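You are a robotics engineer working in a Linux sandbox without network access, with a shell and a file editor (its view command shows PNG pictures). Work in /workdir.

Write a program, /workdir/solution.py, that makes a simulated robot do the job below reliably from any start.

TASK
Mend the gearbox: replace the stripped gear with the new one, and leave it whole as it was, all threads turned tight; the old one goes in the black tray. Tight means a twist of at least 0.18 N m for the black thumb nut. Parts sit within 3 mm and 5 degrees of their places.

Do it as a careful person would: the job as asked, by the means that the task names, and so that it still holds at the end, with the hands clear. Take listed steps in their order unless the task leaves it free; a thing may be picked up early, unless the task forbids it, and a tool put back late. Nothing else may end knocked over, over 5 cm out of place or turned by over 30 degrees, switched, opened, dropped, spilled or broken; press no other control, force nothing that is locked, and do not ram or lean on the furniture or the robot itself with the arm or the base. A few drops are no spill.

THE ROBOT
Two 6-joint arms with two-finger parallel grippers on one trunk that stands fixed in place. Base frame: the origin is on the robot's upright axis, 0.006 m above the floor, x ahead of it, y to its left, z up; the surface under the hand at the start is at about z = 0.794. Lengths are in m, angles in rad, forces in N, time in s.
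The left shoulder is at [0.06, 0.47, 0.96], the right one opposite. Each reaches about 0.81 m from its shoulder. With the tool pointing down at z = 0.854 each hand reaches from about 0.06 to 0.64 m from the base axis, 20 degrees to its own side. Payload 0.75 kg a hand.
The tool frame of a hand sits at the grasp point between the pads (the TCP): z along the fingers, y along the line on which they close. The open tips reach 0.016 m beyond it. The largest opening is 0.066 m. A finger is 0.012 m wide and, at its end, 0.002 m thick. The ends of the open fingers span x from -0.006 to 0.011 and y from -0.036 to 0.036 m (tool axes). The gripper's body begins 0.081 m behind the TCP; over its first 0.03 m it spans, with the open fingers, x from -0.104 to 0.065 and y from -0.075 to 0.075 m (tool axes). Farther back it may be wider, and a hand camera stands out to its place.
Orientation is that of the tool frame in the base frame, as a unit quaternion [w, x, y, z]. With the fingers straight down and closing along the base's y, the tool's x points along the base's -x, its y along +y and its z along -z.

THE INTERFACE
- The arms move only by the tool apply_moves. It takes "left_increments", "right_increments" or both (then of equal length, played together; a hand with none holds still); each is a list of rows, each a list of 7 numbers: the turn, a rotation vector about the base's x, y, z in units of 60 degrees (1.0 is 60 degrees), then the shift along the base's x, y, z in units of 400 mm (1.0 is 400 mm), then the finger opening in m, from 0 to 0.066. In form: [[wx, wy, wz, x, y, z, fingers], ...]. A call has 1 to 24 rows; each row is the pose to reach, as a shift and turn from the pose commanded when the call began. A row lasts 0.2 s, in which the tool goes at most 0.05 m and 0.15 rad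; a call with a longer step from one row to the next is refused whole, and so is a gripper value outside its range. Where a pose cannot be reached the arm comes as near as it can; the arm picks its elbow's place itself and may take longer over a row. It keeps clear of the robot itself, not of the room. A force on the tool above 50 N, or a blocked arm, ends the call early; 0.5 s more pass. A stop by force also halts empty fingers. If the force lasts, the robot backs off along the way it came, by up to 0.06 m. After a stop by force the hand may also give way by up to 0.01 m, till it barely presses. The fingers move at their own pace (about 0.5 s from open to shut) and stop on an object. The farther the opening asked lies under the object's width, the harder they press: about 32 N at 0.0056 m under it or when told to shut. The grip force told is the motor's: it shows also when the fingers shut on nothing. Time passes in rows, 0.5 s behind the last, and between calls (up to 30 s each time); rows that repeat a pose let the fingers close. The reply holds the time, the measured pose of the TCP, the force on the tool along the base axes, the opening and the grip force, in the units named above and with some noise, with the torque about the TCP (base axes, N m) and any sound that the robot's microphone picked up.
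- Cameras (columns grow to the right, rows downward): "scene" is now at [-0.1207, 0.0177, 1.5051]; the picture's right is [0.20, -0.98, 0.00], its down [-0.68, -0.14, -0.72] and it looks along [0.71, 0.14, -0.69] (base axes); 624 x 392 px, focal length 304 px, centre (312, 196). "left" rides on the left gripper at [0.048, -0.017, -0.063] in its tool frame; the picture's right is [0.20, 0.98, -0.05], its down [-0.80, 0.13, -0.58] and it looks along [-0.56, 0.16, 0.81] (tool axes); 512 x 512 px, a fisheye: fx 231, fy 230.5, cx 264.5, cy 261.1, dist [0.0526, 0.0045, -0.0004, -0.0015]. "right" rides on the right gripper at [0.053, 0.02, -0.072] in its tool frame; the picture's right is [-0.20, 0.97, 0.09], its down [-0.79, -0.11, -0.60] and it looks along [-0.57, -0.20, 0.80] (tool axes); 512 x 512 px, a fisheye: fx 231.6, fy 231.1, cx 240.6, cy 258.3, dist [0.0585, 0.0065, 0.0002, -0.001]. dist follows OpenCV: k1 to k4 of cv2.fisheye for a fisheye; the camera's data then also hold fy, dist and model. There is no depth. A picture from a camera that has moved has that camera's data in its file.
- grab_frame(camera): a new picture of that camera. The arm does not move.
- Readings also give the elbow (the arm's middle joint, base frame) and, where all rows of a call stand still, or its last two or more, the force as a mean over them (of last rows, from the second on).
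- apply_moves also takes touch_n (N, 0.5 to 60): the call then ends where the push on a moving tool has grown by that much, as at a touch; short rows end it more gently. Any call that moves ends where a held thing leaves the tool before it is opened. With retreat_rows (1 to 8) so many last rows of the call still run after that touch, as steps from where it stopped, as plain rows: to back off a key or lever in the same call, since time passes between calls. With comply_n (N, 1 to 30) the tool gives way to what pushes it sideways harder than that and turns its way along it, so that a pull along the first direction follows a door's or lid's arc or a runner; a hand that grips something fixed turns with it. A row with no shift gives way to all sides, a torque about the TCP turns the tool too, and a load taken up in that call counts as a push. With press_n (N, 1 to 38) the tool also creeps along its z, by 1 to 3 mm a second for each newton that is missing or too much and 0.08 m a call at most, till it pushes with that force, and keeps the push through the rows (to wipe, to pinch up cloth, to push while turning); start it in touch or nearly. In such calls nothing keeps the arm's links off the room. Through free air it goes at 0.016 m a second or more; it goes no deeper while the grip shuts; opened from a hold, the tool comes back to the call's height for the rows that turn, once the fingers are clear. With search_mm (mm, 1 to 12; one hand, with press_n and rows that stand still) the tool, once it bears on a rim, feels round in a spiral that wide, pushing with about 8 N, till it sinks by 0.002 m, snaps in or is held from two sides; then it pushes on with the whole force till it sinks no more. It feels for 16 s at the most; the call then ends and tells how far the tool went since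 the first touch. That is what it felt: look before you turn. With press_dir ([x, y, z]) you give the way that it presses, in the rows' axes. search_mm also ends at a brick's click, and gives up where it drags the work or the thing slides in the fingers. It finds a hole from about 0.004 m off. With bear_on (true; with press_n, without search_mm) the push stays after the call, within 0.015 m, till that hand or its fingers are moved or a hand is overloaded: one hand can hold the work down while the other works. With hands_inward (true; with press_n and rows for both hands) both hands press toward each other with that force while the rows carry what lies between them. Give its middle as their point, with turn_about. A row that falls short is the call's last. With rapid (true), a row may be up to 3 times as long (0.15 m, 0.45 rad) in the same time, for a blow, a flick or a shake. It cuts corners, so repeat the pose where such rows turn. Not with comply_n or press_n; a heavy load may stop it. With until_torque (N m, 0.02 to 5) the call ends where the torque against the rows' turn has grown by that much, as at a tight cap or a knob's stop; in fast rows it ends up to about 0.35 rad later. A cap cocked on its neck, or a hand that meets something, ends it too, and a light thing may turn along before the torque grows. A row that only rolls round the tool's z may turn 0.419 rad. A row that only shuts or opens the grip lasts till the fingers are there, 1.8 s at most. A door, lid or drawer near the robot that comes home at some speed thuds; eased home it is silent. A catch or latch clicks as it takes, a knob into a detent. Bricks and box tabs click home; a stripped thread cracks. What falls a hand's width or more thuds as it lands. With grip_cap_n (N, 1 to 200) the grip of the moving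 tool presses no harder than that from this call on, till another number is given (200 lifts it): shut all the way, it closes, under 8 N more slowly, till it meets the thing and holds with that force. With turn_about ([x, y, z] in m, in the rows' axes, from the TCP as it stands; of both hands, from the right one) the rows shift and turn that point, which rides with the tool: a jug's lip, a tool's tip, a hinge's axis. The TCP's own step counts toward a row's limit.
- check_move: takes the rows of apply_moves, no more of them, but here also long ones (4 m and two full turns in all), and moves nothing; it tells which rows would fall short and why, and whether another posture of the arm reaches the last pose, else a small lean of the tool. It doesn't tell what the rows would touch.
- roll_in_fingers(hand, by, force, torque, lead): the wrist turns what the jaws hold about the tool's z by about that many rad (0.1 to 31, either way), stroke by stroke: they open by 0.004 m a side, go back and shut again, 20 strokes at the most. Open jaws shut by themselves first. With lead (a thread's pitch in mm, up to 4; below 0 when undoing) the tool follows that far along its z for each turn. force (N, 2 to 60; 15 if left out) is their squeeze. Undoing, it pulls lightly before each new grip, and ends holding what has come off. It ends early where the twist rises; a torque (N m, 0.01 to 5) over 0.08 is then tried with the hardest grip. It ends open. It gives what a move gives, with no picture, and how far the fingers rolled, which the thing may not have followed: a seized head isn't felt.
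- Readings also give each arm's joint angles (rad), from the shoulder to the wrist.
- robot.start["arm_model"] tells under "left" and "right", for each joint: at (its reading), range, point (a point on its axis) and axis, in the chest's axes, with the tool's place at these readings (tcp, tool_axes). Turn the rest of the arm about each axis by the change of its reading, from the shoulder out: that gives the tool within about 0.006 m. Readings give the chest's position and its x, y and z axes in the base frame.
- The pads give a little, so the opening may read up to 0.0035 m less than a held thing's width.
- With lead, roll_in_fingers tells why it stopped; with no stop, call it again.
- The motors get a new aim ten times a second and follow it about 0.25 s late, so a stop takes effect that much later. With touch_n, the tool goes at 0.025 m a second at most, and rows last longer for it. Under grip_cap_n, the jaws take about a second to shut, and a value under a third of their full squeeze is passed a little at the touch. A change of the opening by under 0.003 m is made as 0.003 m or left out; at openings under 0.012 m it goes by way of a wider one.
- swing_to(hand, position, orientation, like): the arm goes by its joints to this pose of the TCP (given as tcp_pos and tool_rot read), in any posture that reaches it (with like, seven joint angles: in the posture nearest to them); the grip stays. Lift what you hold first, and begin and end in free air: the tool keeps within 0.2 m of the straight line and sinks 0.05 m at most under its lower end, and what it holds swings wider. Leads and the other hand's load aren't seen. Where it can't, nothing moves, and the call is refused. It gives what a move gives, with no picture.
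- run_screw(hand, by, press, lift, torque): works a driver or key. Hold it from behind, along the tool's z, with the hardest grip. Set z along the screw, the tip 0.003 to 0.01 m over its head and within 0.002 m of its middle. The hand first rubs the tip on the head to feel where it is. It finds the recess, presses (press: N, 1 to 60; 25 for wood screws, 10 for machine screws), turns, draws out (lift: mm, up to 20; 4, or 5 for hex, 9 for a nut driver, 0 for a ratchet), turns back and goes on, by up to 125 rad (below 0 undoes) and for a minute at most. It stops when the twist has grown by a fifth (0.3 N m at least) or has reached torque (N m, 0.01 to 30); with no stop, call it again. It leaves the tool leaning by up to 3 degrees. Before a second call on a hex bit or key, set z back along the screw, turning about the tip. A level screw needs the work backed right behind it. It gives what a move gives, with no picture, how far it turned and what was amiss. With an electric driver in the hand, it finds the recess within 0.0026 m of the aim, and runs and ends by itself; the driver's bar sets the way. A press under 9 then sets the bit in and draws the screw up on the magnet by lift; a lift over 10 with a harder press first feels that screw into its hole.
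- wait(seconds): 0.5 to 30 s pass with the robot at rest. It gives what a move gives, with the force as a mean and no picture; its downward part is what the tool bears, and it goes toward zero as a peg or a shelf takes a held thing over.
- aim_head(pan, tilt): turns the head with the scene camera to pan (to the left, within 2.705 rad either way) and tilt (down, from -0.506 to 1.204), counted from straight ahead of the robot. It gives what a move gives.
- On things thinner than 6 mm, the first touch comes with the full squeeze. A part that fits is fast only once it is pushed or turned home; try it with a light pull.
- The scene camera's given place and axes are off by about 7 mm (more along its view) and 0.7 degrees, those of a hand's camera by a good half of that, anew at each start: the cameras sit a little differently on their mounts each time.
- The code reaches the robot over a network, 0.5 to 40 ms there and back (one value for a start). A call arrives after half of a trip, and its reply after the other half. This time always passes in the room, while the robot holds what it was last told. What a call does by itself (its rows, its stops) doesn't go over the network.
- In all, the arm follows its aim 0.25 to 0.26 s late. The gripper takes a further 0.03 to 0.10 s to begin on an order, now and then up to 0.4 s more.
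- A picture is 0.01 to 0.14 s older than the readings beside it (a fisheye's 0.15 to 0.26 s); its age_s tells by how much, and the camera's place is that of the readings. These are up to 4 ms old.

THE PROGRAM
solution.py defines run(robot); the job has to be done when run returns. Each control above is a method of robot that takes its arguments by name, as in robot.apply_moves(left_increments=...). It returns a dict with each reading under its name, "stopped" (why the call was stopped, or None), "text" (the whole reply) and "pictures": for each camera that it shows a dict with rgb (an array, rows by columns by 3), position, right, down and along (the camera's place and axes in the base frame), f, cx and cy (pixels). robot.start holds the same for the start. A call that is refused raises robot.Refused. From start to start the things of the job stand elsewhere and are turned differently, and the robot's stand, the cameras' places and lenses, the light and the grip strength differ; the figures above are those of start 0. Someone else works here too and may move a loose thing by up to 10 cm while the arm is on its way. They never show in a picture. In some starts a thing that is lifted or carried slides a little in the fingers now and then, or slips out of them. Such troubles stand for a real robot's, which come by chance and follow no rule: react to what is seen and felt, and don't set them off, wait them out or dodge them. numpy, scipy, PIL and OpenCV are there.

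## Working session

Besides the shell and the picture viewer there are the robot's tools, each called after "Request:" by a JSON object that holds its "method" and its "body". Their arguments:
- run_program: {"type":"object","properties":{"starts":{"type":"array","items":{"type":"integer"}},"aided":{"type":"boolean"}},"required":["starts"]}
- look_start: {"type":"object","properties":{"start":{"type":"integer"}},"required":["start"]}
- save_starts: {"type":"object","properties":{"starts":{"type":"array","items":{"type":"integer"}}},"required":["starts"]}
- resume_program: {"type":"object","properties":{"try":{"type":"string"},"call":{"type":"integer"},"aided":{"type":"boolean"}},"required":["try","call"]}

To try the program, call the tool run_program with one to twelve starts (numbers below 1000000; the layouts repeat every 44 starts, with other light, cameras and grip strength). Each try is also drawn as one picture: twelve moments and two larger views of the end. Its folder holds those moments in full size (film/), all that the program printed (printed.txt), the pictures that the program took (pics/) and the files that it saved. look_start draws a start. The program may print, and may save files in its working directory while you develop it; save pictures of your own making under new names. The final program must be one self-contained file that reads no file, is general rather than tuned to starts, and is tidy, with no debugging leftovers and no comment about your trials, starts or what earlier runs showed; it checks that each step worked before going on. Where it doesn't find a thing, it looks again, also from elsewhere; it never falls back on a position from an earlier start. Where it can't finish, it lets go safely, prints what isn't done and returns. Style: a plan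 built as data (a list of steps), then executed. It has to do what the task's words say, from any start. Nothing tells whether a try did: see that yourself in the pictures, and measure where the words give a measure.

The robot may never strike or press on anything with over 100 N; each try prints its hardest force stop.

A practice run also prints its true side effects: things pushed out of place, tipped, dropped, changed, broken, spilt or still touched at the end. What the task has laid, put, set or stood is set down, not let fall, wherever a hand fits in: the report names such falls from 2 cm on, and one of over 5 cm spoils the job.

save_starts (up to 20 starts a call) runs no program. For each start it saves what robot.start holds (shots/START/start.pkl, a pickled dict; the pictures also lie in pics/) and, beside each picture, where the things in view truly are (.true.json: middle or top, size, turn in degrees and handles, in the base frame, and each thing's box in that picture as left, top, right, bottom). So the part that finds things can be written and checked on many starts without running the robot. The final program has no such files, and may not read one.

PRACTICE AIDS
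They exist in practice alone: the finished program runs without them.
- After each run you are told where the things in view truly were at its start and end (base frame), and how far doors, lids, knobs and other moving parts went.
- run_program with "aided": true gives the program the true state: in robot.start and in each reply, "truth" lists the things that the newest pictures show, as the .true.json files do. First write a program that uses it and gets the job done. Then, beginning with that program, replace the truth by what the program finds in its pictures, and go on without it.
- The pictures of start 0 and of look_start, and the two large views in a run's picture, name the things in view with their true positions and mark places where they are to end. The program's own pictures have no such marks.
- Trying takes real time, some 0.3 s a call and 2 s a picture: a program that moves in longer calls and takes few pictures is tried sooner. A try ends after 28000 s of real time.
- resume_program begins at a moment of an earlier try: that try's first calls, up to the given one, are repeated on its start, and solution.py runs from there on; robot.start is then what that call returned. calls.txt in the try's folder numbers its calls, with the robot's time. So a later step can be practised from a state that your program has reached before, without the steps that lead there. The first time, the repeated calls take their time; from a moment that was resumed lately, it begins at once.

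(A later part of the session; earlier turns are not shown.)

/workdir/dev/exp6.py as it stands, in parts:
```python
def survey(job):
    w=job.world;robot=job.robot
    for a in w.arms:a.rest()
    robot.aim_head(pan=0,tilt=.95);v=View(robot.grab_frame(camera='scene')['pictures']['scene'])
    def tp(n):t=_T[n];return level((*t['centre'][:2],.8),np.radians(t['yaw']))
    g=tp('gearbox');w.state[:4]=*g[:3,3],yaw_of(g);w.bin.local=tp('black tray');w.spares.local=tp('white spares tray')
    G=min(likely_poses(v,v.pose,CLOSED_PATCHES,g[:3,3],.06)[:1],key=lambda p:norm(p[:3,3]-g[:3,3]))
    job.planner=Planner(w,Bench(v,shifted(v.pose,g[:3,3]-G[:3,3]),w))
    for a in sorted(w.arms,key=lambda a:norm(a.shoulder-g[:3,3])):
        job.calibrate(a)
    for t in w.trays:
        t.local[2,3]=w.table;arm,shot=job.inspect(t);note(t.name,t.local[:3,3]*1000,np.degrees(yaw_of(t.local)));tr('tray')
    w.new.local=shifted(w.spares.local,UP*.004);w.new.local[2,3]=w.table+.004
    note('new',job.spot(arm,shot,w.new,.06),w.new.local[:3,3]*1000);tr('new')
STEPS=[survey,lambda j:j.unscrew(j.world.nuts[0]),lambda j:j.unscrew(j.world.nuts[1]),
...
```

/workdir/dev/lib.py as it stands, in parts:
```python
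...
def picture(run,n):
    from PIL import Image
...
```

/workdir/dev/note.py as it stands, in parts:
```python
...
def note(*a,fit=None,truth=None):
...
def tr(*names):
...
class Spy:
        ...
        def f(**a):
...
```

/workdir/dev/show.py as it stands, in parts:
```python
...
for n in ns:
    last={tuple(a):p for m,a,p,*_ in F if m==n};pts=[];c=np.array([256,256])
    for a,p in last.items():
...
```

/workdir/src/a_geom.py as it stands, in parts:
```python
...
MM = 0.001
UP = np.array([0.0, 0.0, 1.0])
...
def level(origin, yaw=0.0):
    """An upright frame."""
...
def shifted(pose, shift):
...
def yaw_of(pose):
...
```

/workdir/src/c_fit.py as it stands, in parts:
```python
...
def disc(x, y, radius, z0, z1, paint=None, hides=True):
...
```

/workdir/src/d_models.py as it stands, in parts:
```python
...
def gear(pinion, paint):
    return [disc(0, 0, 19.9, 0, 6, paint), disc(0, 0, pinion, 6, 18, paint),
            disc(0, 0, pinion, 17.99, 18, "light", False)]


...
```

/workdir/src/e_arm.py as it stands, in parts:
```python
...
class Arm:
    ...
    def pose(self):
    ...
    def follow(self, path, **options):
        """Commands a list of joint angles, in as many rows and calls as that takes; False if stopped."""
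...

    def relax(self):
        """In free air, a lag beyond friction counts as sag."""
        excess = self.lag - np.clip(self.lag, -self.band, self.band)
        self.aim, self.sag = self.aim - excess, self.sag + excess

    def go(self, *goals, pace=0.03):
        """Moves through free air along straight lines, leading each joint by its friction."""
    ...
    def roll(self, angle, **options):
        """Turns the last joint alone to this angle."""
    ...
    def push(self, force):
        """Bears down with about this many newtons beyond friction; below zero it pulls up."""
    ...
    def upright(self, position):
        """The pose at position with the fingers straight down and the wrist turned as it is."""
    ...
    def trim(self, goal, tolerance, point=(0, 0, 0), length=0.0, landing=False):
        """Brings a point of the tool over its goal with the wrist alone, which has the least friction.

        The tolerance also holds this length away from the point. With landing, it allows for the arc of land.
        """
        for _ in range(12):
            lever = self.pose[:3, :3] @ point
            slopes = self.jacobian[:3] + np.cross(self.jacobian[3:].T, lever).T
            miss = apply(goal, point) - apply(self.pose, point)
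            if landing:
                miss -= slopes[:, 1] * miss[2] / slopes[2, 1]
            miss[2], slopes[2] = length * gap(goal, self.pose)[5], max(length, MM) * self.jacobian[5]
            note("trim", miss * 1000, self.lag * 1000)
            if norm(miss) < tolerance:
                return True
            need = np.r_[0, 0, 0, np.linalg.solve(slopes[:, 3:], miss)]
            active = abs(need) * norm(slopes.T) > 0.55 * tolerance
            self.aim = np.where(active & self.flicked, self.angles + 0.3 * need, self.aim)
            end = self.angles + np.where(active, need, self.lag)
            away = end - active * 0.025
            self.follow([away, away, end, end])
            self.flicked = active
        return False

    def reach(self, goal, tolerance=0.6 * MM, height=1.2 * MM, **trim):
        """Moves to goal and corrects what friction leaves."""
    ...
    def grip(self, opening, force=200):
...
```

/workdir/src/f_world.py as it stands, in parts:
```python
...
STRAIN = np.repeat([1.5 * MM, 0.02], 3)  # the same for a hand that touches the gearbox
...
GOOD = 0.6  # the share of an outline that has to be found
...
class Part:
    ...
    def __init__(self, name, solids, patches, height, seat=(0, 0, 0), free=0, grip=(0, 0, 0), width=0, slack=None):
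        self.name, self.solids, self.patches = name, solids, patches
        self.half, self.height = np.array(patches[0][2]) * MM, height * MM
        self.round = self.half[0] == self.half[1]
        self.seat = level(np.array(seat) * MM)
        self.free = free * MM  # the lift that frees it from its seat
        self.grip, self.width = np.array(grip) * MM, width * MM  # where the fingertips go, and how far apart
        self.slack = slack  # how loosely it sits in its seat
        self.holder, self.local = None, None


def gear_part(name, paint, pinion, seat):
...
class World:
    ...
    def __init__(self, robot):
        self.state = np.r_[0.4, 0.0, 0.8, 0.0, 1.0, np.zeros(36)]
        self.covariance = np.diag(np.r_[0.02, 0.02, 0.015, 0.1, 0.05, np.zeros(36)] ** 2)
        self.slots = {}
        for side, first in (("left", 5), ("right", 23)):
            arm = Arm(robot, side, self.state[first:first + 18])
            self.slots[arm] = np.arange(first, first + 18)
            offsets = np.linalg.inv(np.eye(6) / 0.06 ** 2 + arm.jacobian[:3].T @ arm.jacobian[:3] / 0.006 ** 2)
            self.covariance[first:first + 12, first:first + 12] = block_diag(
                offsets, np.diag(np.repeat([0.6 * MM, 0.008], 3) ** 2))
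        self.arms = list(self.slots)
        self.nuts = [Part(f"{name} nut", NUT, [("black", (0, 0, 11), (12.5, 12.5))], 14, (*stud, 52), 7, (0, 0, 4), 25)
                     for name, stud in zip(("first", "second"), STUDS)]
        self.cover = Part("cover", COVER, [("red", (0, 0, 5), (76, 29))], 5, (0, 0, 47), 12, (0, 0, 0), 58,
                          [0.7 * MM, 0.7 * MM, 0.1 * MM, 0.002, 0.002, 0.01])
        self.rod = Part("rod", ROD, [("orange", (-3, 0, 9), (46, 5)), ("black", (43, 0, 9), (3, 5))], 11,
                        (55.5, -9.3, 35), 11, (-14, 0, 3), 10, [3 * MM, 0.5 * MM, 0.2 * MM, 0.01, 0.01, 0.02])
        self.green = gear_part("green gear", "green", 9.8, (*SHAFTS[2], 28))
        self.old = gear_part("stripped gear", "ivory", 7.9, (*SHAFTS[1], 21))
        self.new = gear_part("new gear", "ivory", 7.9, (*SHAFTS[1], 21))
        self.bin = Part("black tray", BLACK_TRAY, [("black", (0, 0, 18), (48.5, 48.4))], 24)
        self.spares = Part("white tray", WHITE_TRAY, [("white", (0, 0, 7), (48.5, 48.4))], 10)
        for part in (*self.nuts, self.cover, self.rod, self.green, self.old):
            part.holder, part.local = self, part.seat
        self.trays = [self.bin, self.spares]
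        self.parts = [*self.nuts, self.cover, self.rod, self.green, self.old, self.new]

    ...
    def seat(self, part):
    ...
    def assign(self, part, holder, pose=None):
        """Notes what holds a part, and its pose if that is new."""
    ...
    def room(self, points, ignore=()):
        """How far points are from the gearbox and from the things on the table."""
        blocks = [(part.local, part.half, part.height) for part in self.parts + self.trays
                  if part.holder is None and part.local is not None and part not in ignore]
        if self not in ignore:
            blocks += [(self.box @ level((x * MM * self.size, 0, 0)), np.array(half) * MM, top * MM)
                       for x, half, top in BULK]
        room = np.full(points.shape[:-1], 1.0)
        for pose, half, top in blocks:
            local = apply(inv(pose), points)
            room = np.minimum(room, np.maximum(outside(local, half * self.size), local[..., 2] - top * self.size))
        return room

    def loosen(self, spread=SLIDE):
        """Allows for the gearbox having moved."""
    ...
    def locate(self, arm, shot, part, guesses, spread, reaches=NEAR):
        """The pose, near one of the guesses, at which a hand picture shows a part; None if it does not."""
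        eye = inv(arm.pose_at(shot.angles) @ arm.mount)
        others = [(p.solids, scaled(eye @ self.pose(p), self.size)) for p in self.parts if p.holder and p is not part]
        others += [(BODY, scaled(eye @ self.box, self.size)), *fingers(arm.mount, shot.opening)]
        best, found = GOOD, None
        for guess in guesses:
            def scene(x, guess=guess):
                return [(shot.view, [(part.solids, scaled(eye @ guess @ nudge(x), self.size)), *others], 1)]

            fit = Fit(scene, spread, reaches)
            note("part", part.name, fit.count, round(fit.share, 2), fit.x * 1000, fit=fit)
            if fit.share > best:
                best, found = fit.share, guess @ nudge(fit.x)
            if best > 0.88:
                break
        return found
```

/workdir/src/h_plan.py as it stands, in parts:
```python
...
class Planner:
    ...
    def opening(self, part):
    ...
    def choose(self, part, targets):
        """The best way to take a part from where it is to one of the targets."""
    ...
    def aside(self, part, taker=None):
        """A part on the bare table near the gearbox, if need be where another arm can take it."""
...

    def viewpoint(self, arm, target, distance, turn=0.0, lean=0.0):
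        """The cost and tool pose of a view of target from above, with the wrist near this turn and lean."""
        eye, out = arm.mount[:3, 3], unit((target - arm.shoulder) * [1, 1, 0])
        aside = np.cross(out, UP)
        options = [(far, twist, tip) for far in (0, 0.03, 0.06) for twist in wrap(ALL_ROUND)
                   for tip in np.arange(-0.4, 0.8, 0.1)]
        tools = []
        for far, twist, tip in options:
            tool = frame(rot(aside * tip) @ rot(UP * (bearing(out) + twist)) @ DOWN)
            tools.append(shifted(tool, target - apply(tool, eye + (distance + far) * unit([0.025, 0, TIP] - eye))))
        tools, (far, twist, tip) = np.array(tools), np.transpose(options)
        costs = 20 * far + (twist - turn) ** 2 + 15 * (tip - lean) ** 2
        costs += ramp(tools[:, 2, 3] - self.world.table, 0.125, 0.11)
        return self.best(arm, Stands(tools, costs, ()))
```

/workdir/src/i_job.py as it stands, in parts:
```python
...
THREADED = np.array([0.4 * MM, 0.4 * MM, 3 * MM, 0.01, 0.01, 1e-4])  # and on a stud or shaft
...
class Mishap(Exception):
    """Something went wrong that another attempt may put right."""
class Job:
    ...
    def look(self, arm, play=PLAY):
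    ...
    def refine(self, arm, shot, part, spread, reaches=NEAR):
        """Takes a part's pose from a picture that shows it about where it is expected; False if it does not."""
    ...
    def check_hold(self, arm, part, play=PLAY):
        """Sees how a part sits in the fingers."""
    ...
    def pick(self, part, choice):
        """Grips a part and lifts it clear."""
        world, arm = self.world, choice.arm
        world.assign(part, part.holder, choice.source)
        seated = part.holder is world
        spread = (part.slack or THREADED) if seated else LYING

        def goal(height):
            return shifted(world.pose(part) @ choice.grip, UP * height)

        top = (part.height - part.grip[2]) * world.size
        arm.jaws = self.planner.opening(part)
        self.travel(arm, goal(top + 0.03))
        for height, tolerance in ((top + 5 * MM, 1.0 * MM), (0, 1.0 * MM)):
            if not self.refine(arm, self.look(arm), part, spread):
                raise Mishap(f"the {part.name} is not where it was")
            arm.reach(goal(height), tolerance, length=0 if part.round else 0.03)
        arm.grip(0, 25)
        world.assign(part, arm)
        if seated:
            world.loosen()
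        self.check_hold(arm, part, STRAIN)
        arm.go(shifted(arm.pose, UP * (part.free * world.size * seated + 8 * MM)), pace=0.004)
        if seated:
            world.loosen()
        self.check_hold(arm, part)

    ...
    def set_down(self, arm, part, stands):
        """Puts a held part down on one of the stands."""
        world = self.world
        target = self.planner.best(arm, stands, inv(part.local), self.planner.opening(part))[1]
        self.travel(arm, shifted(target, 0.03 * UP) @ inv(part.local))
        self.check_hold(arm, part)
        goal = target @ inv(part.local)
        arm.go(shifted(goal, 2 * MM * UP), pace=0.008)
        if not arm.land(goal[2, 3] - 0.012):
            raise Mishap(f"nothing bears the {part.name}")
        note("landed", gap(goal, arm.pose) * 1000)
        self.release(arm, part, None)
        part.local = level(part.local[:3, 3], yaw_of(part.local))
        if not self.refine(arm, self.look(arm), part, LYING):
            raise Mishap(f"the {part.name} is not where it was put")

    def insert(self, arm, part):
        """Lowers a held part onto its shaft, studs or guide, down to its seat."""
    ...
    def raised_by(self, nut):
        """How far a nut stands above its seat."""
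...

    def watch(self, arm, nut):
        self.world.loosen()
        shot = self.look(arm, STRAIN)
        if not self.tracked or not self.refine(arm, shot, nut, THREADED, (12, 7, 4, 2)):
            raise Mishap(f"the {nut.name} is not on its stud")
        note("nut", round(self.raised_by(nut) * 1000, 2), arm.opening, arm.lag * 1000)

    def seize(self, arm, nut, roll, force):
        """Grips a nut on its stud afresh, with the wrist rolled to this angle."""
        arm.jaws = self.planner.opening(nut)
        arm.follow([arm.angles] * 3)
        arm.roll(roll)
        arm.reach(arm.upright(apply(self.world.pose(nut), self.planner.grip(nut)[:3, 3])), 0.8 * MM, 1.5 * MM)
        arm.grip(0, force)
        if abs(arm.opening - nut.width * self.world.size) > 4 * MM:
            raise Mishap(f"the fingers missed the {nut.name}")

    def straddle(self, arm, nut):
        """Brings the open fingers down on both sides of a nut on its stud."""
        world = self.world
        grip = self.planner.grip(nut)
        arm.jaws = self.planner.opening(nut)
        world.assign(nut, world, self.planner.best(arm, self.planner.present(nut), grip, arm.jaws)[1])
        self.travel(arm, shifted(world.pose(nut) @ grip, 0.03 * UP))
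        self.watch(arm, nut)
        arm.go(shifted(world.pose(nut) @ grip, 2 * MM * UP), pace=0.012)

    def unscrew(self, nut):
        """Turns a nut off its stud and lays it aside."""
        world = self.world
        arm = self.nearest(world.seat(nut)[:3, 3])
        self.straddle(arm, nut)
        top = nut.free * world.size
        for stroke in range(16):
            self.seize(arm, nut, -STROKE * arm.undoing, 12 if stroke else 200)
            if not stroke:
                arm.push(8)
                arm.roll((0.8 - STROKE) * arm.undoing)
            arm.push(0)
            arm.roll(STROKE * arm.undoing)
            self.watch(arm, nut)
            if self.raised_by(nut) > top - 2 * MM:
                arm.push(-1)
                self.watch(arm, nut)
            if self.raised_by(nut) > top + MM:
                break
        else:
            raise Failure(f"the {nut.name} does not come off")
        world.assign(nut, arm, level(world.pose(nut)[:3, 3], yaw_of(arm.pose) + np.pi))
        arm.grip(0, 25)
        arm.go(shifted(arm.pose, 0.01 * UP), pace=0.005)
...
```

View /workdir/dev/m.png

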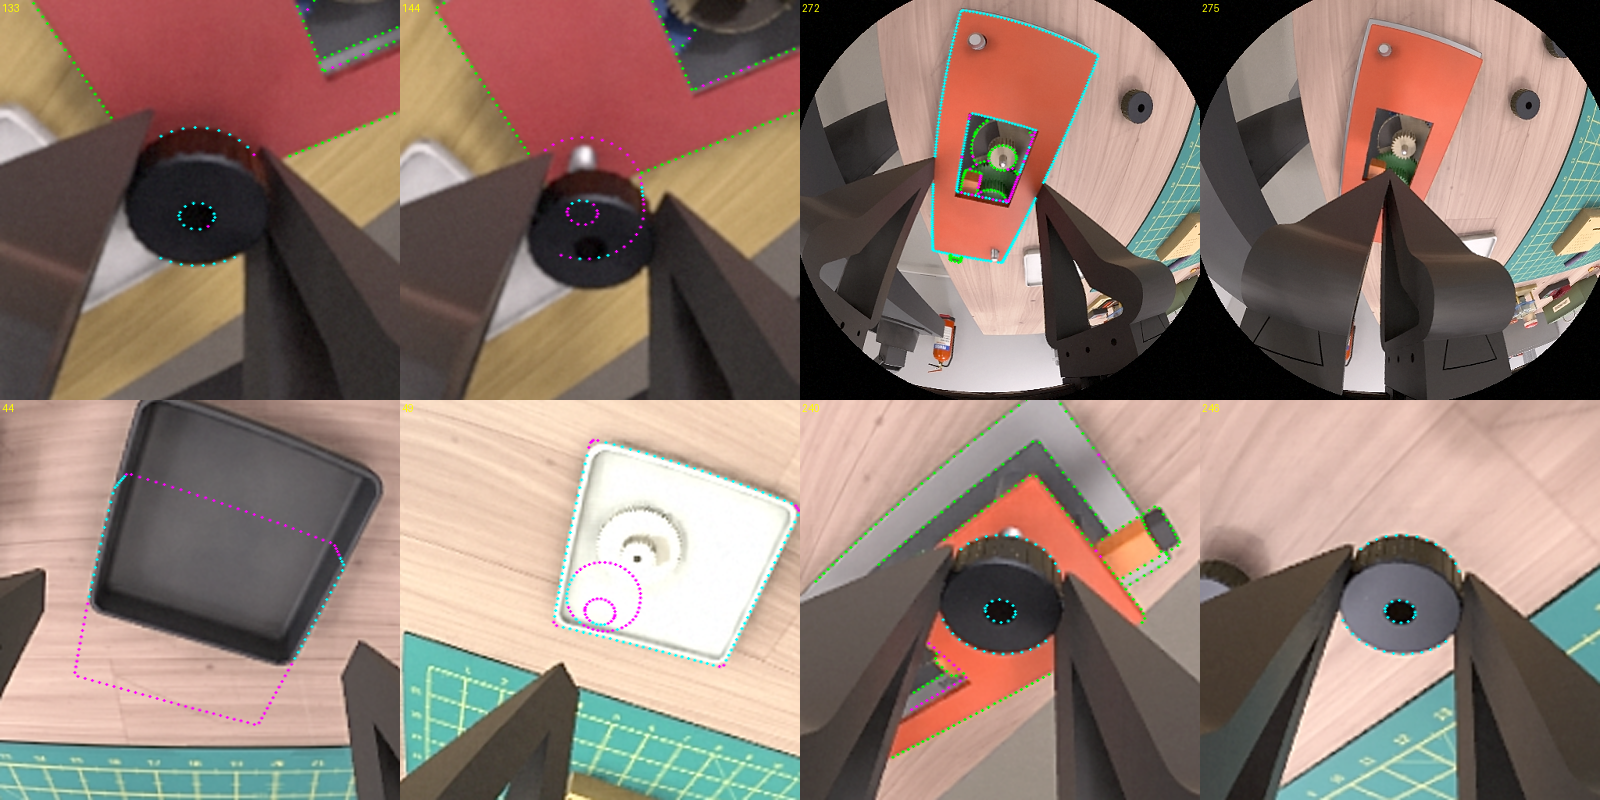

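```bash
cd /workdir && python3 - <<'E'
def edit(p,*pairs):
    s=open(p).read()
    for a,b in pairs:
        assert a in s,(p,a)
        s=s.replace(a,b)
    open(p,'w').write(s)
open('dev/ed.py','w').write('''def edit(p,*pairs):
    p='/workdir/'+p;s=open(p).read()
    for a,b in pairs:
        assert a in s,(p,a)
        s=s.replace(a,b)
    open(p,'w').write(s)
def between(p,a,b,new):
    p='/workdir/'+p;s=open(p).read();i=s.index(a);j=s.index(b,i+1) if b else len(s)
    open(p,'w').write(s[:i]+new+s[j:])
''')
import sys;sys.path.insert(0,'dev')
from ed import *
edit('src/e_arm.py',('''            self.aim = np.where(active & self.flicked, self.angles + 0.3 * need, self.aim)
''','''            self.relax(np.where(active & self.flicked, 0.3 * need, self.lag))
'''),('''    def relax(self):
        """In free air, a lag beyond friction counts as sag."""
        excess = self.lag - np.clip(self.lag, -self.band, self.band)
''','''    def relax(self, lag=None):
        """In free air, a lag beyond friction, or beyond the given one, counts as sag."""
        excess = self.lag - (np.clip(self.lag, -self.band, self.band) if lag is None else lag)
'''))
edit('src/d_models.py',('''17.99, 18, "light", False)]''','''17.99, 18, "light", False), disc(0, 0, 2.4, 17.99, 18, "black", False)]'''))
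edit('src/f_world.py',('12, (0, 0, 0), 58','12, (0, 0, -5), 58'),('best, found = GOOD, None','best, found = GOOD * (0.6 if part is self.new else 1), None'))
between('src/i_job.py','    def watch(','    def straddle','''    def watch(self, arm, nut):
        """How far a gripped nut stands above its seat, by a new picture."""
        self.world.loosen()
        self.check_hold(arm, nut, STRAIN)
        note("nut", round(self.raised_by(nut) * 1000, 2), arm.opening, arm.lag * 1000)
        return self.raised_by(nut)

    def seize(self, arm, nut, roll, force):
        """Grips a nut on its stud afresh, with the wrist rolled to this angle."""
        world = self.world
        place = world.seat(nut)[:3, 3] + UP * self.raised_by(nut)
        world.assign(nut, world, level(place))
        arm.jaws = self.planner.opening(nut)
        arm.follow([arm.angles] * 3)
        arm.roll(roll)
        arm.reach(arm.upright(place + self.planner.grip(nut)[:3, 3]), 0.8 * MM, 1.5 * MM)
        arm.grip(0, force)
        if abs(arm.opening - nut.width * world.size) > 4 * MM:
            raise Mishap(f"the fingers missed the {nut.name}")
        world.assign(nut, arm, level(place, yaw_of(arm.pose) + np.pi))

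''')
edit('src/i_job.py',('''        self.watch(arm, nut)
        arm.go(shifted(world.pose(nut) @ grip''','''        if not self.refine(arm, self.look(arm), nut, THREADED):
            raise Mishap(f"the {nut.name} is not where it was")
        arm.go(shifted(world.pose(nut) @ grip'''),('''            self.watch(arm, nut)
            if self.raised_by(nut) > top - 2 * MM:
                arm.push(-1)
                self.watch(arm, nut)
            if self.raised_by(nut) > top + MM:
                break
''','''            if self.watch(arm, nut) > top - 2 * MM:
                arm.push(-1)
                if self.watch(arm, nut) > top + MM:
                    break
'''),('''        world.assign(nut, arm, level(world.pose(nut)[:3, 3], yaw_of(arm.pose) + np.pi))
        arm.grip(0, 25)''','''        arm.grip(0, 25)'''))
edit('src/f_world.py',('''        self.holder, self.local = None, None
''','''        self.holder, self.local = None, None
        self.booked = None  # the place on the table that is kept for it
'''),('''        if self not in ignore:''','''        blocks += [(part.booked, part.half, 0) for part in self.parts if part.booked is not None and part not in ignore]
        if self not in ignore:'''))
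edit('src/h_plan.py',('''    def viewpoint(''','''    def book(self):
        """Keeps a place on the table for each part that is laid aside, the most demanding first."""
        world = self.world
        for part in (world.cover, *world.nuts, world.rod, world.green):
            choice = self.choose(part, self.aside(part))
            part.booked = choice.target
            note("booked", part.name, choice.arm.side, round(choice.cost, 1), choice.target[:3, 3] * 1000)

    def viewpoint('''))
edit('src/i_job.py',('''        part.local = level(part.local[:3, 3], yaw_of(part.local))
''','''        part.local, part.booked = level(part.local[:3, 3], yaw_of(part.local)), None
'''))
edit('dev/exp6.py',(";tr('new')",";tr('new');job.planner.book()"))
edit('dev/show.py',("last={tuple(a):p for m,a,p,*_ in F if m==n}","last={tuple(a):p for m,a,p,*_ in sorted((f for f in F if f[0]==n),key=lambda f:f[2][:,2].sum())}"))
E
cat > dev/g.sh <<'E'
#!/bin/bash
# g.sh run 'pattern' [width]
grep -E "^\[[0-9]+\] ($2)" /workdir/runs/$1/log.txt | sed 's/TRUE box//; s/  */ /g; s/\[ /[/g' | cut -c1-${3:-120}
E
chmod +x dev/g.sh; ./build.sh dev/note.py dev/exp6.py
```

```text
(no output)
```

Request:
{"method": "run_program", "body": {"starts": [21,35], "aided": true}}

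```text
start 21: the program ran to its end; ended at 783 s after 595 calls; force stops 0; side effects: pusher third is still touched; picture: runs/016_start21/film.png
truly, at the start (base frame, m): gearbox middle [0.374, 0.091, 0.82], turned -106.0 degrees; blue gear middle [0.39, 0.125, 0.813], turned -106.0 degrees; new gear middle [0.457, -0.097, 0.803], turned 78.0 degrees; green gear middle [0.375, 0.072, 0.827], turned -106.0 degrees; orange pusher rod middle [0.351, 0.041, 0.83], turned -106.0 degrees; red gearbox cover middle [0.374, 0.091, 0.839], turned -106.0 degrees; black thumb nut middle [0.373, 0.156, 0.85], turned -175.0 degrees; black thumb nut middle [0.376, 0.03, 0.849], turned 24.0 degrees; stripped gear middle [0.382, 0.098, 0.82], turned -106.0 degrees; black tray top [0.41, 0.282, 0.795], turned -18.0 degrees; white spares tray middle [0.459, -0.081, 0.796], turned -81.0 degrees; black tray middle [0.41, 0.282, 0.803], turned -18.0 degrees; dart magazine middle [0.701, -0.03, 0.805], turned -93.0 degrees
truly, at the end (base frame, m): gearbox middle [0.367, 0.092, 0.82], turned -104.0 degrees; blue gear middle [0.381, 0.126, 0.813], turned -105.0 degrees; new gear middle [0.375, 0.1, 0.82], turned 169.0 degrees; green gear middle [0.368, 0.074, 0.844], turned -92.0 degrees; orange pusher rod middle [0.307, 0.31, 0.796], turned 90.0 degrees; red gearbox cover middle [0.497, 0.136, 0.793], turned 91.0 degrees; black thumb nut middle [0.498, 0.258, 0.798], turned -114.0 degrees; black thumb nut middle [0.319, 0.222, 0.798], turned -22.0 degrees; stripped gear middle [0.407, 0.285, 0.804], turned -65.0 degrees; black tray top [0.41, 0.282, 0.795], turned -18.0 degrees; white spares tray middle [0.459, -0.081, 0.796], turned -81.0 degrees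; black tray middle [0.41, 0.282, 0.803], turned -18.0 degrees; dart magazine middle [0.701, -0.03, 0.805], turned -93.0 degrees; upper feed lip middle [0.767, -0.034, 0.814], turned to -0.0 degrees (shut 0.0, open 10.0); balance charger middle [0.733, 0.268, 0.808], turned -91.0 degrees; red charge wire middle [0.782, 0.189, 0.799]
truly, parts that move: left flywheel turns from 0 (shut) to 360 (open) degrees: 0 at the start, 0 to 0 on the way, 0 at the end; charge current dial turns from 0 (shut) to 250 (open) degrees: 34.9 at the start, 34.9 to 34.9 on the way, 34.9 at the end; upper feed lip turns from 0 (shut) to 10 (open) degrees: -0 at the start, -0 to -0 on the way, -0 at the end; charger start button slides from 0 (shut) to 2 (open) mm: -0 at the start, -0 to -0 on the way, -0 at the end; right flywheel turns from 0 (shut) to 360 (open) degrees: 0 at the start, 0 to 0 on the way, 0 at the end; rev button slides from 0 (shut) to 2 (open) mm: -0 at the start, -0 to -0 on the way, -0 at the end; magazine follower slides from 0 (shut) to 68 (open) mm: -0 at the start, -0 to -0 on the way, -0 at the end
8 the green gear does not go into its seat

start 35: the program ran to its end; ended at 497 s after 351 calls; force stops 0; side effects: pusher rod is still touched; picture: runs/016_start35/film.png
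truly, at the start (base frame, m): gearbox middle [0.343, 0.007, 0.824], turned -117.0 degrees; blue gear middle [0.366, 0.04, 0.817], turned -117.0 degrees; new gear middle [0.341, 0.168, 0.806], turned -140.0 degrees; green gear middle [0.34, -0.012, 0.832], turned -117.0 degrees; orange pusher rod middle [0.308, -0.04, 0.835], turned -117.0 degrees; red gearbox cover middle [0.343, 0.007, 0.845], turned -117.0 degrees; black thumb nut middle [0.355, 0.076, 0.855], turned 117.0 degrees; black thumb nut middle [0.332, -0.058, 0.855], turned -117.0 degrees; stripped gear middle [0.353, 0.014, 0.824], turned -117.0 degrees; black tray top [0.34, -0.169, 0.797], turned -87.0 degrees; black tray middle [0.34, -0.169, 0.804], turned -87.0 degrees; white spares tray middle [0.343, 0.19, 0.797], turned -98.0 degrees; gearbox leaflet middle [0.354, 0.508, 0.925], turned -84.0 degrees; dart magazine middle [0.659, -0.131, 0.807], turned -92.0 degrees
truly, at the end (base frame, m): gearbox middle [0.386, -0.181, 0.824], turned -105.0 degrees; blue gear middle [0.403, -0.145, 0.817], turned -105.0 degrees; new gear middle [0.341, 0.168, 0.806], turned -140.0 degrees; green gear middle [0.387, -0.201, 0.832], turned 120.0 degrees; orange pusher rod middle [0.349, -0.25, 0.842], turned -158.0 degrees; red gearbox cover middle [0.483, -0.093, 0.795], turned -87.0 degrees; black thumb nut middle [0.457, 0.115, 0.8], turned 80.0 degrees; black thumb nut middle [0.441, -0.236, 0.8], turned 163.0 degrees; stripped gear middle [0.395, -0.173, 0.824], turned -104.0 degrees; black tray top [0.351, -0.319, 0.797], turned -105.0 degrees; black tray middle [0.351, -0.319, 0.804], turned -105.0 degrees; dart magazine middle [0.659, -0.131, 0.807], turned -92.0 degrees; left flywheel middle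 [0.655, -0.385, 0.841], turned to 0.0 degrees (shut 0.0, open 360.0); gearbox leaflet middle [0.354, 0.508, 0.925], turned -84.0 degrees; torn foam dart middle [0.728, -0.227, 0.802], turned -35.0 degrees; upper feed lip middle [0.727, -0.134, 0.816], turned to -0.0 degrees (shut 0.0, open 10.0)
truly, parts that move: charge current dial turns from 0 (shut) to 250 (open) degrees: 203.1 at the start, 203.1 to 203.1 on the way, 203.1 at the end; upper feed lip turns from 0 (shut) to 10 (open) degrees: -0 at the start, -0 to -0 on the way, -0 at the end; charger start button slides from 0 (shut) to 2 (open) mm: -0 at the start, -0 to -0 on the way, -0 at the end; left flywheel turns from 0 (shut) to 360 (open) degrees: 0 at the start, 0 to 0 on the way, 0 at the end; rev button slides from 0 (shut) to 2 (open) mm: -0 at the start, -0 to -0 on the way, -0 at the end; right flywheel turns from 0 (shut) to 360 (open) degrees: 0 at the start, 0 to 0 on the way, 0 at the end; magazine follower slides from 0 (shut) to 69 (open) mm: -0 at the start, -0 to -0 on the way, -0 at the end
4 the rod slipped
```

```bash
cd /workdir && dev/g.sh 016_start21 'choice|relay|hold|landed|blocked|entered|down|seen|seated|REPLY|booked|new' 135 | awk -F'[][]' '$2>245 || /booked|new/' | head -62; echo; dev/g.sh 016_start35 'choice|hold|REPLY|go|box|part' 135 | tail -n 14
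```

```text
[49] new True [460.1 -97.5 794.3]
[49] booked cover left 2.5 [493.7 133.9 793.8]
[49] booked first nut left 1.1 [506.2 258.9 793.8]
[49] booked second nut left 2.2 [331.2 208.9 793.8]
[49] booked rod left 2.5 [318.7 308.9 793.8]
[49] booked green gear left 4.6 [318.7 408.9 793.8]
[247] choice cover left 1.5267801946650652 [0. 0. 0.] [499.7 133.7 794.8]
[265] hold 0.0552 [2. -0. 10.] [-3.7 -5. 3. ] True [0.368, 0.091, 0.82] -104.0 0 err [1.4 0.9] 3.8 -0.5 0.962
[268] hold 0.0552 [2. -0. 10.] [-3.8 -4.9 3.1] True [0.368, 0.091, 0.82] -104.0 0 err [1.5 1.8] 3.7 -0.5 0.962
[274] hold 0.0552 [2. -0. 9.9] [-4. -5.3 2.8] True [0.368, 0.091, 0.82] -104.0 0 err [2.1 1.4] 4.0 -0.3 0.962
[276] landed [0.3 -2. -6.2 -5.4 0.6 0.2]
[282] choice rod left 2.7304964048603613 [0. 0. 3.1] [312.9 309.7 795.1]
[297] hold 0.0154 [14.2 -0.1 20. ] [30.2 1.7 -3140.2] True [0.368, 0.091, 0.82] -104.0 0 err [1.5 0.7] 3.2 0.1 0.964
[300] hold 0.009 [14.8 -0. 21.1] [-29.9 6. 3140. ] True [0.367, 0.092, 0.82] -104.0 0 err [1.7 0.7] 3.2 -0.2 0.964
[306] hold 0.0087 [14.1 0.1 21.4] [-40.7 -1. 3137. ] True [0.367, 0.092, 0.82] -104.0 0 err [1.6 0.6] 3.2 -0.1 0.963
[309] landed [3.5 -1.4 2. -2.6 -5.5 1. ]
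[315] choice green gear left 3.9327962522370137 [0. 0. 0.] [323.5 410. 794. ]
[331] hold 0.0168 [4.4 -0.1 21.3] [4.9 0. -0. ] True [0.367, 0.092, 0.82] -104.0 0 err [1.5 0.9] 3.0 -0.1 0.963
[334] hold 0.0168 [4.1 -0. 21.6] [5.3 5.4 -0. ] True [0.367, 0.092, 0.82] -104.0 0 err [1.3 1.1] 3.0 -0.1 0.963
[339] hold 0.0168 [4.1 -0.2 21.6] [-5.3 5.2 0. ] False [0.367, 0.092, 0.82] -104.0 0 err [1.3 1.1] 3.0 -0.1 0.963
[342] landed [5.2 -0. -0.7 3.6 -5.1 -5.6]
[348] choice stripped gear left 0.6164542484370364 [0. 0. 0.] [411.7 282. 797.6]
[363] hold 0.0131 [1.8 0. 22.8] [-4.2 41.6 0. ] True [0.367, 0.092, 0.82] -104.0 0 err [1.5 1.3] 2.9 -0.1 0.963
[366] hold 0.0131 [1.4 -0. 23.8] [-12.9 4.8 0.3] True [0.367, 0.092, 0.82] -104.0 0 err [1.7 1.2] 2.9 -0.1 0.963
[371] hold 0.0131 [1.8 0.1 23.2] [-4.1 5.3 0. ] False [0.367, 0.092, 0.82] -104.0 0 err [1.7 1.2] 2.9 -0.1 0.963
[373] landed [3. -3. 1.3 -0.3 -3.1 3.7]
[379] choice new gear right 12.533837441658601 [0. -0.4 0. ] [376.6 101.2 814.2]
[379] relay new gear right 2.341337931698967 [0. 0. 0.] [348.7 -51.8 793.9]
[397] hold 0.0129 [4.3 -0.5 21.8] [2.3 -82.6 -0. ] False [0.367, 0.092, 0.82] -104.0 0 err [1.7 1.2] 2.9 -0.1 0.963
[400] hold 0.0129 [4.6 -0.4 21.2] [1.6 -87.9 0.1] False [0.367, 0.092, 0.82] -104.0 0 err [1.7 1.2] 2.9 -0.1 0.963
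[405] hold 0.0131 [4.5 -0.3 20.3] [3.9 -113.2 0.2] False [0.367, 0.092, 0.82] -104.0 0 err [1.7 1.2] 2.9 -0.1 0.963
[407] landed [2. 1.5 -2.2 5. 4.2 -3.2]
[412] choice new gear left 5.7823101563333 [0. -0.2 0. ] [376.4 100.9 814.2]
[436] hold 0.0131 [-0.1 0.2 27.7] [-5.7 104.2 0.6] True [0.367, 0.092, 0.82] -104.0 0 err [1.5 1.2] 3.5 -0.3 0.962
[439] hold 0.0131 [-1.1 0.2 28.6] [-9.6 83.6 0.5] True [0.367, 0.092, 0.82] -104.0 0 err [1.5 1.3] 3.5 -0.3 0.962
[444] hold 0.0131 [4.5 -0.5 23.8] [-9.1 191.8 0.4] True [0.367, 0.092, 0.82] -104.0 0 err [1.2 1.3] 3.6 -0.2 0.961
[449] hold 0.0131 [4.5 -0.5 23.8] [-7.2 192.7 0.7] True [0.367, 0.092, 0.82] -104.0 0 err [1. 1.2] 3.5 -0.2 0.961
[460] blocked 22.495385246245725 [0.6 -0.1 -22.5 -12.4 -7. 0.6]
[461] entered 19.095438047743496 [0.5 -0.4 -19.1 -16.7 -10.7 2.1]
[464] down -0.5149152292569514 [0.3 -1. 0.5 2.6 -4.6 -5.4]
[466] hold 0.0131 [4.2 -0.4 23.7] [-6.2 179.5 0.6] True [0.367, 0.092, 0.82] -104.0 0 err [1.1 1.2] 3.5 -0.2 0.961
[466] seen 0.016651270766554482 [0.5 -0.6 0. 17.1 -5.7 -4.1]
[471] seated [-0.1 -0.4 0.2 -1.8 0.3 -0. ]
[472] choice green gear left 2.3857892444566944 [0. 0. 0.] [369.1 74.6 821.3]
[492] hold 0.0168 [1.5 -0. 24. ] [9.7 0.1 0. ] False [0.367, 0.092, 0.82] -104.0 0 err [0.8 0.8] 3.4 -0.2 0.961
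[495] hold 0.0168 [1.5 -0.1 24.1] [7.6 -1.3 -0. ] False [0.367, 0.092, 0.82] -104.0 0 err [0.8 0.8] 3.4 -0.2 0.961
[500] hold 0.0168 [1.8 -0.1 25.1] [4.7 0.9 0. ] True [0.367, 0.092, 0.82] -104.0 0 err [0.8 0.8] 3.2 -0.1 0.961
[509] hold 0.0168 [1.9 -0. 25. ] [2.2 16.8 -0. ] True [0.367, 0.092, 0.82] -104.0 0 err [0.8 0.7] 3.2 -0.1 0.961
[523] blocked 17.651552604353917 [-0.6 -0.4 -17.6 -19.4 -5.5 1.9]
[524] entered 12.940324881996478 [-0.3 -0.9 -12.9 -25.2 -11.8 2.6]
[526] down 1.391814981810291 [-0.4 -1.4 -1.4 0.9 0.9 -0.9]
[530] hold 0.0168 [2. 0. 25.1] [1.9 15.2 -0. ] True [0.367, 0.092, 0.82] -104.0 0 err [1.2 0.7] 3.2 -0.1 0.961
[530] seen 1.6156484332061627 [-0. -1.3 -1.6 3.9 -2.2 -0.6]
[535] hold 0.0168 [1.9 0.1 25.3] [8.5 18. -0.1] True [0.367, 0.092, 0.82] -104.0 0 err [0.5 0.6] 3.2 -0.1 0.961
[540] blocked 20.873824643044436 [-0.2 0.1 -20.9 -1.1 3.2 -1.4]
[541] entered 18.76727241454801 [0.6 0.3 -18.8 -6.3 -1.5 2.8]
[543] hold 0.0168 [1.9 0. 25.2] [3. 20.6 -0. ] True [0.367, 0.092, 0.82] -104.0 0 err [0.7 0.6] 3.2 -0.1 0.961
[543] seen 18.769964268402937 [0.7 0.3 -18.8 -11. -4.5 4.5]
[547] hold 0.0168 [1.9 0. 25.3] [5.7 19.8 -0.1] True [0.367, 0.092, 0.82] -104.0 0 err [0.8 0.5] 3.3 -0.1 0.961
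[551] blocked 18.050194776618177 [0.5 -0.3 -18.1 2.1 -2. -4.1]
[552] entered 14.954500471480614 [-0. -1.3 -15. -0.9 -3.3 -5.6]
[554] hold 0.0168 [2.2 -0.1 24.9] [2.1 21.6 -0. ] True [0.367, 0.092, 0.82] -104.0 0 err [0.8 0.7] 3.3 -0.0 0.961

[335] part rod 128 0.97 [-0.1 -0.1 -0.2 -1.1 2.1 7. ]
[336] go [-1.3 25.8 -3.5 -2.5 3. 2.8] 0.08
[343] part rod 95 0.89 [-0.1 -0.3 -1.4 1.1 27.5 -2.9]
[343] box right 7 277 0.86 0.6 [-0.3 -0.3 -0. -1.1 0. ]
[343] hold 0.0176 [17.6 0.3 16.5] [-27. 1.8 3138.6] True [0.336, 0.002, 0.824] -120.0 0 err [-3.4 -8. ] 0.7 -0.7 1.042
[344] go [2.8 -45.4 -10.9 -3.2 -1.9 4.4] 0.07
[346] part rod 116 0.89 [-0.1 -0.5 0. -1.4 -5.5 2.5]
[346] box right 7 280 0.83 13.0 [-2. -4. 2.3 6.2 -1.9]
[346] hold 0.0176 [17.5 0.5 16.4] [18.5 2.1 -3139. ] False [0.333, -0.002, 0.828] -120.0 3 err [-0.4 -4. ] 0.7 -0.7 1.042
[347] go [1.8 -84.2 -12.4 -1.8 3.5 1.4] 0.07
[348] REPLY apply_moves stopped in row 3 (right hand): the arm was blocked; the commanded pose is now the measured one []
[348] go [-1.4 95.5 9.9 4. 3.2 0.1] 0.07
[349] go [-56.6 22.6 27.5 13.6 -3.9 20.5] 0.6
[351] part rod 105 0.09 [1. -0. 0.3 -0.6 -1.6 1. ]
```

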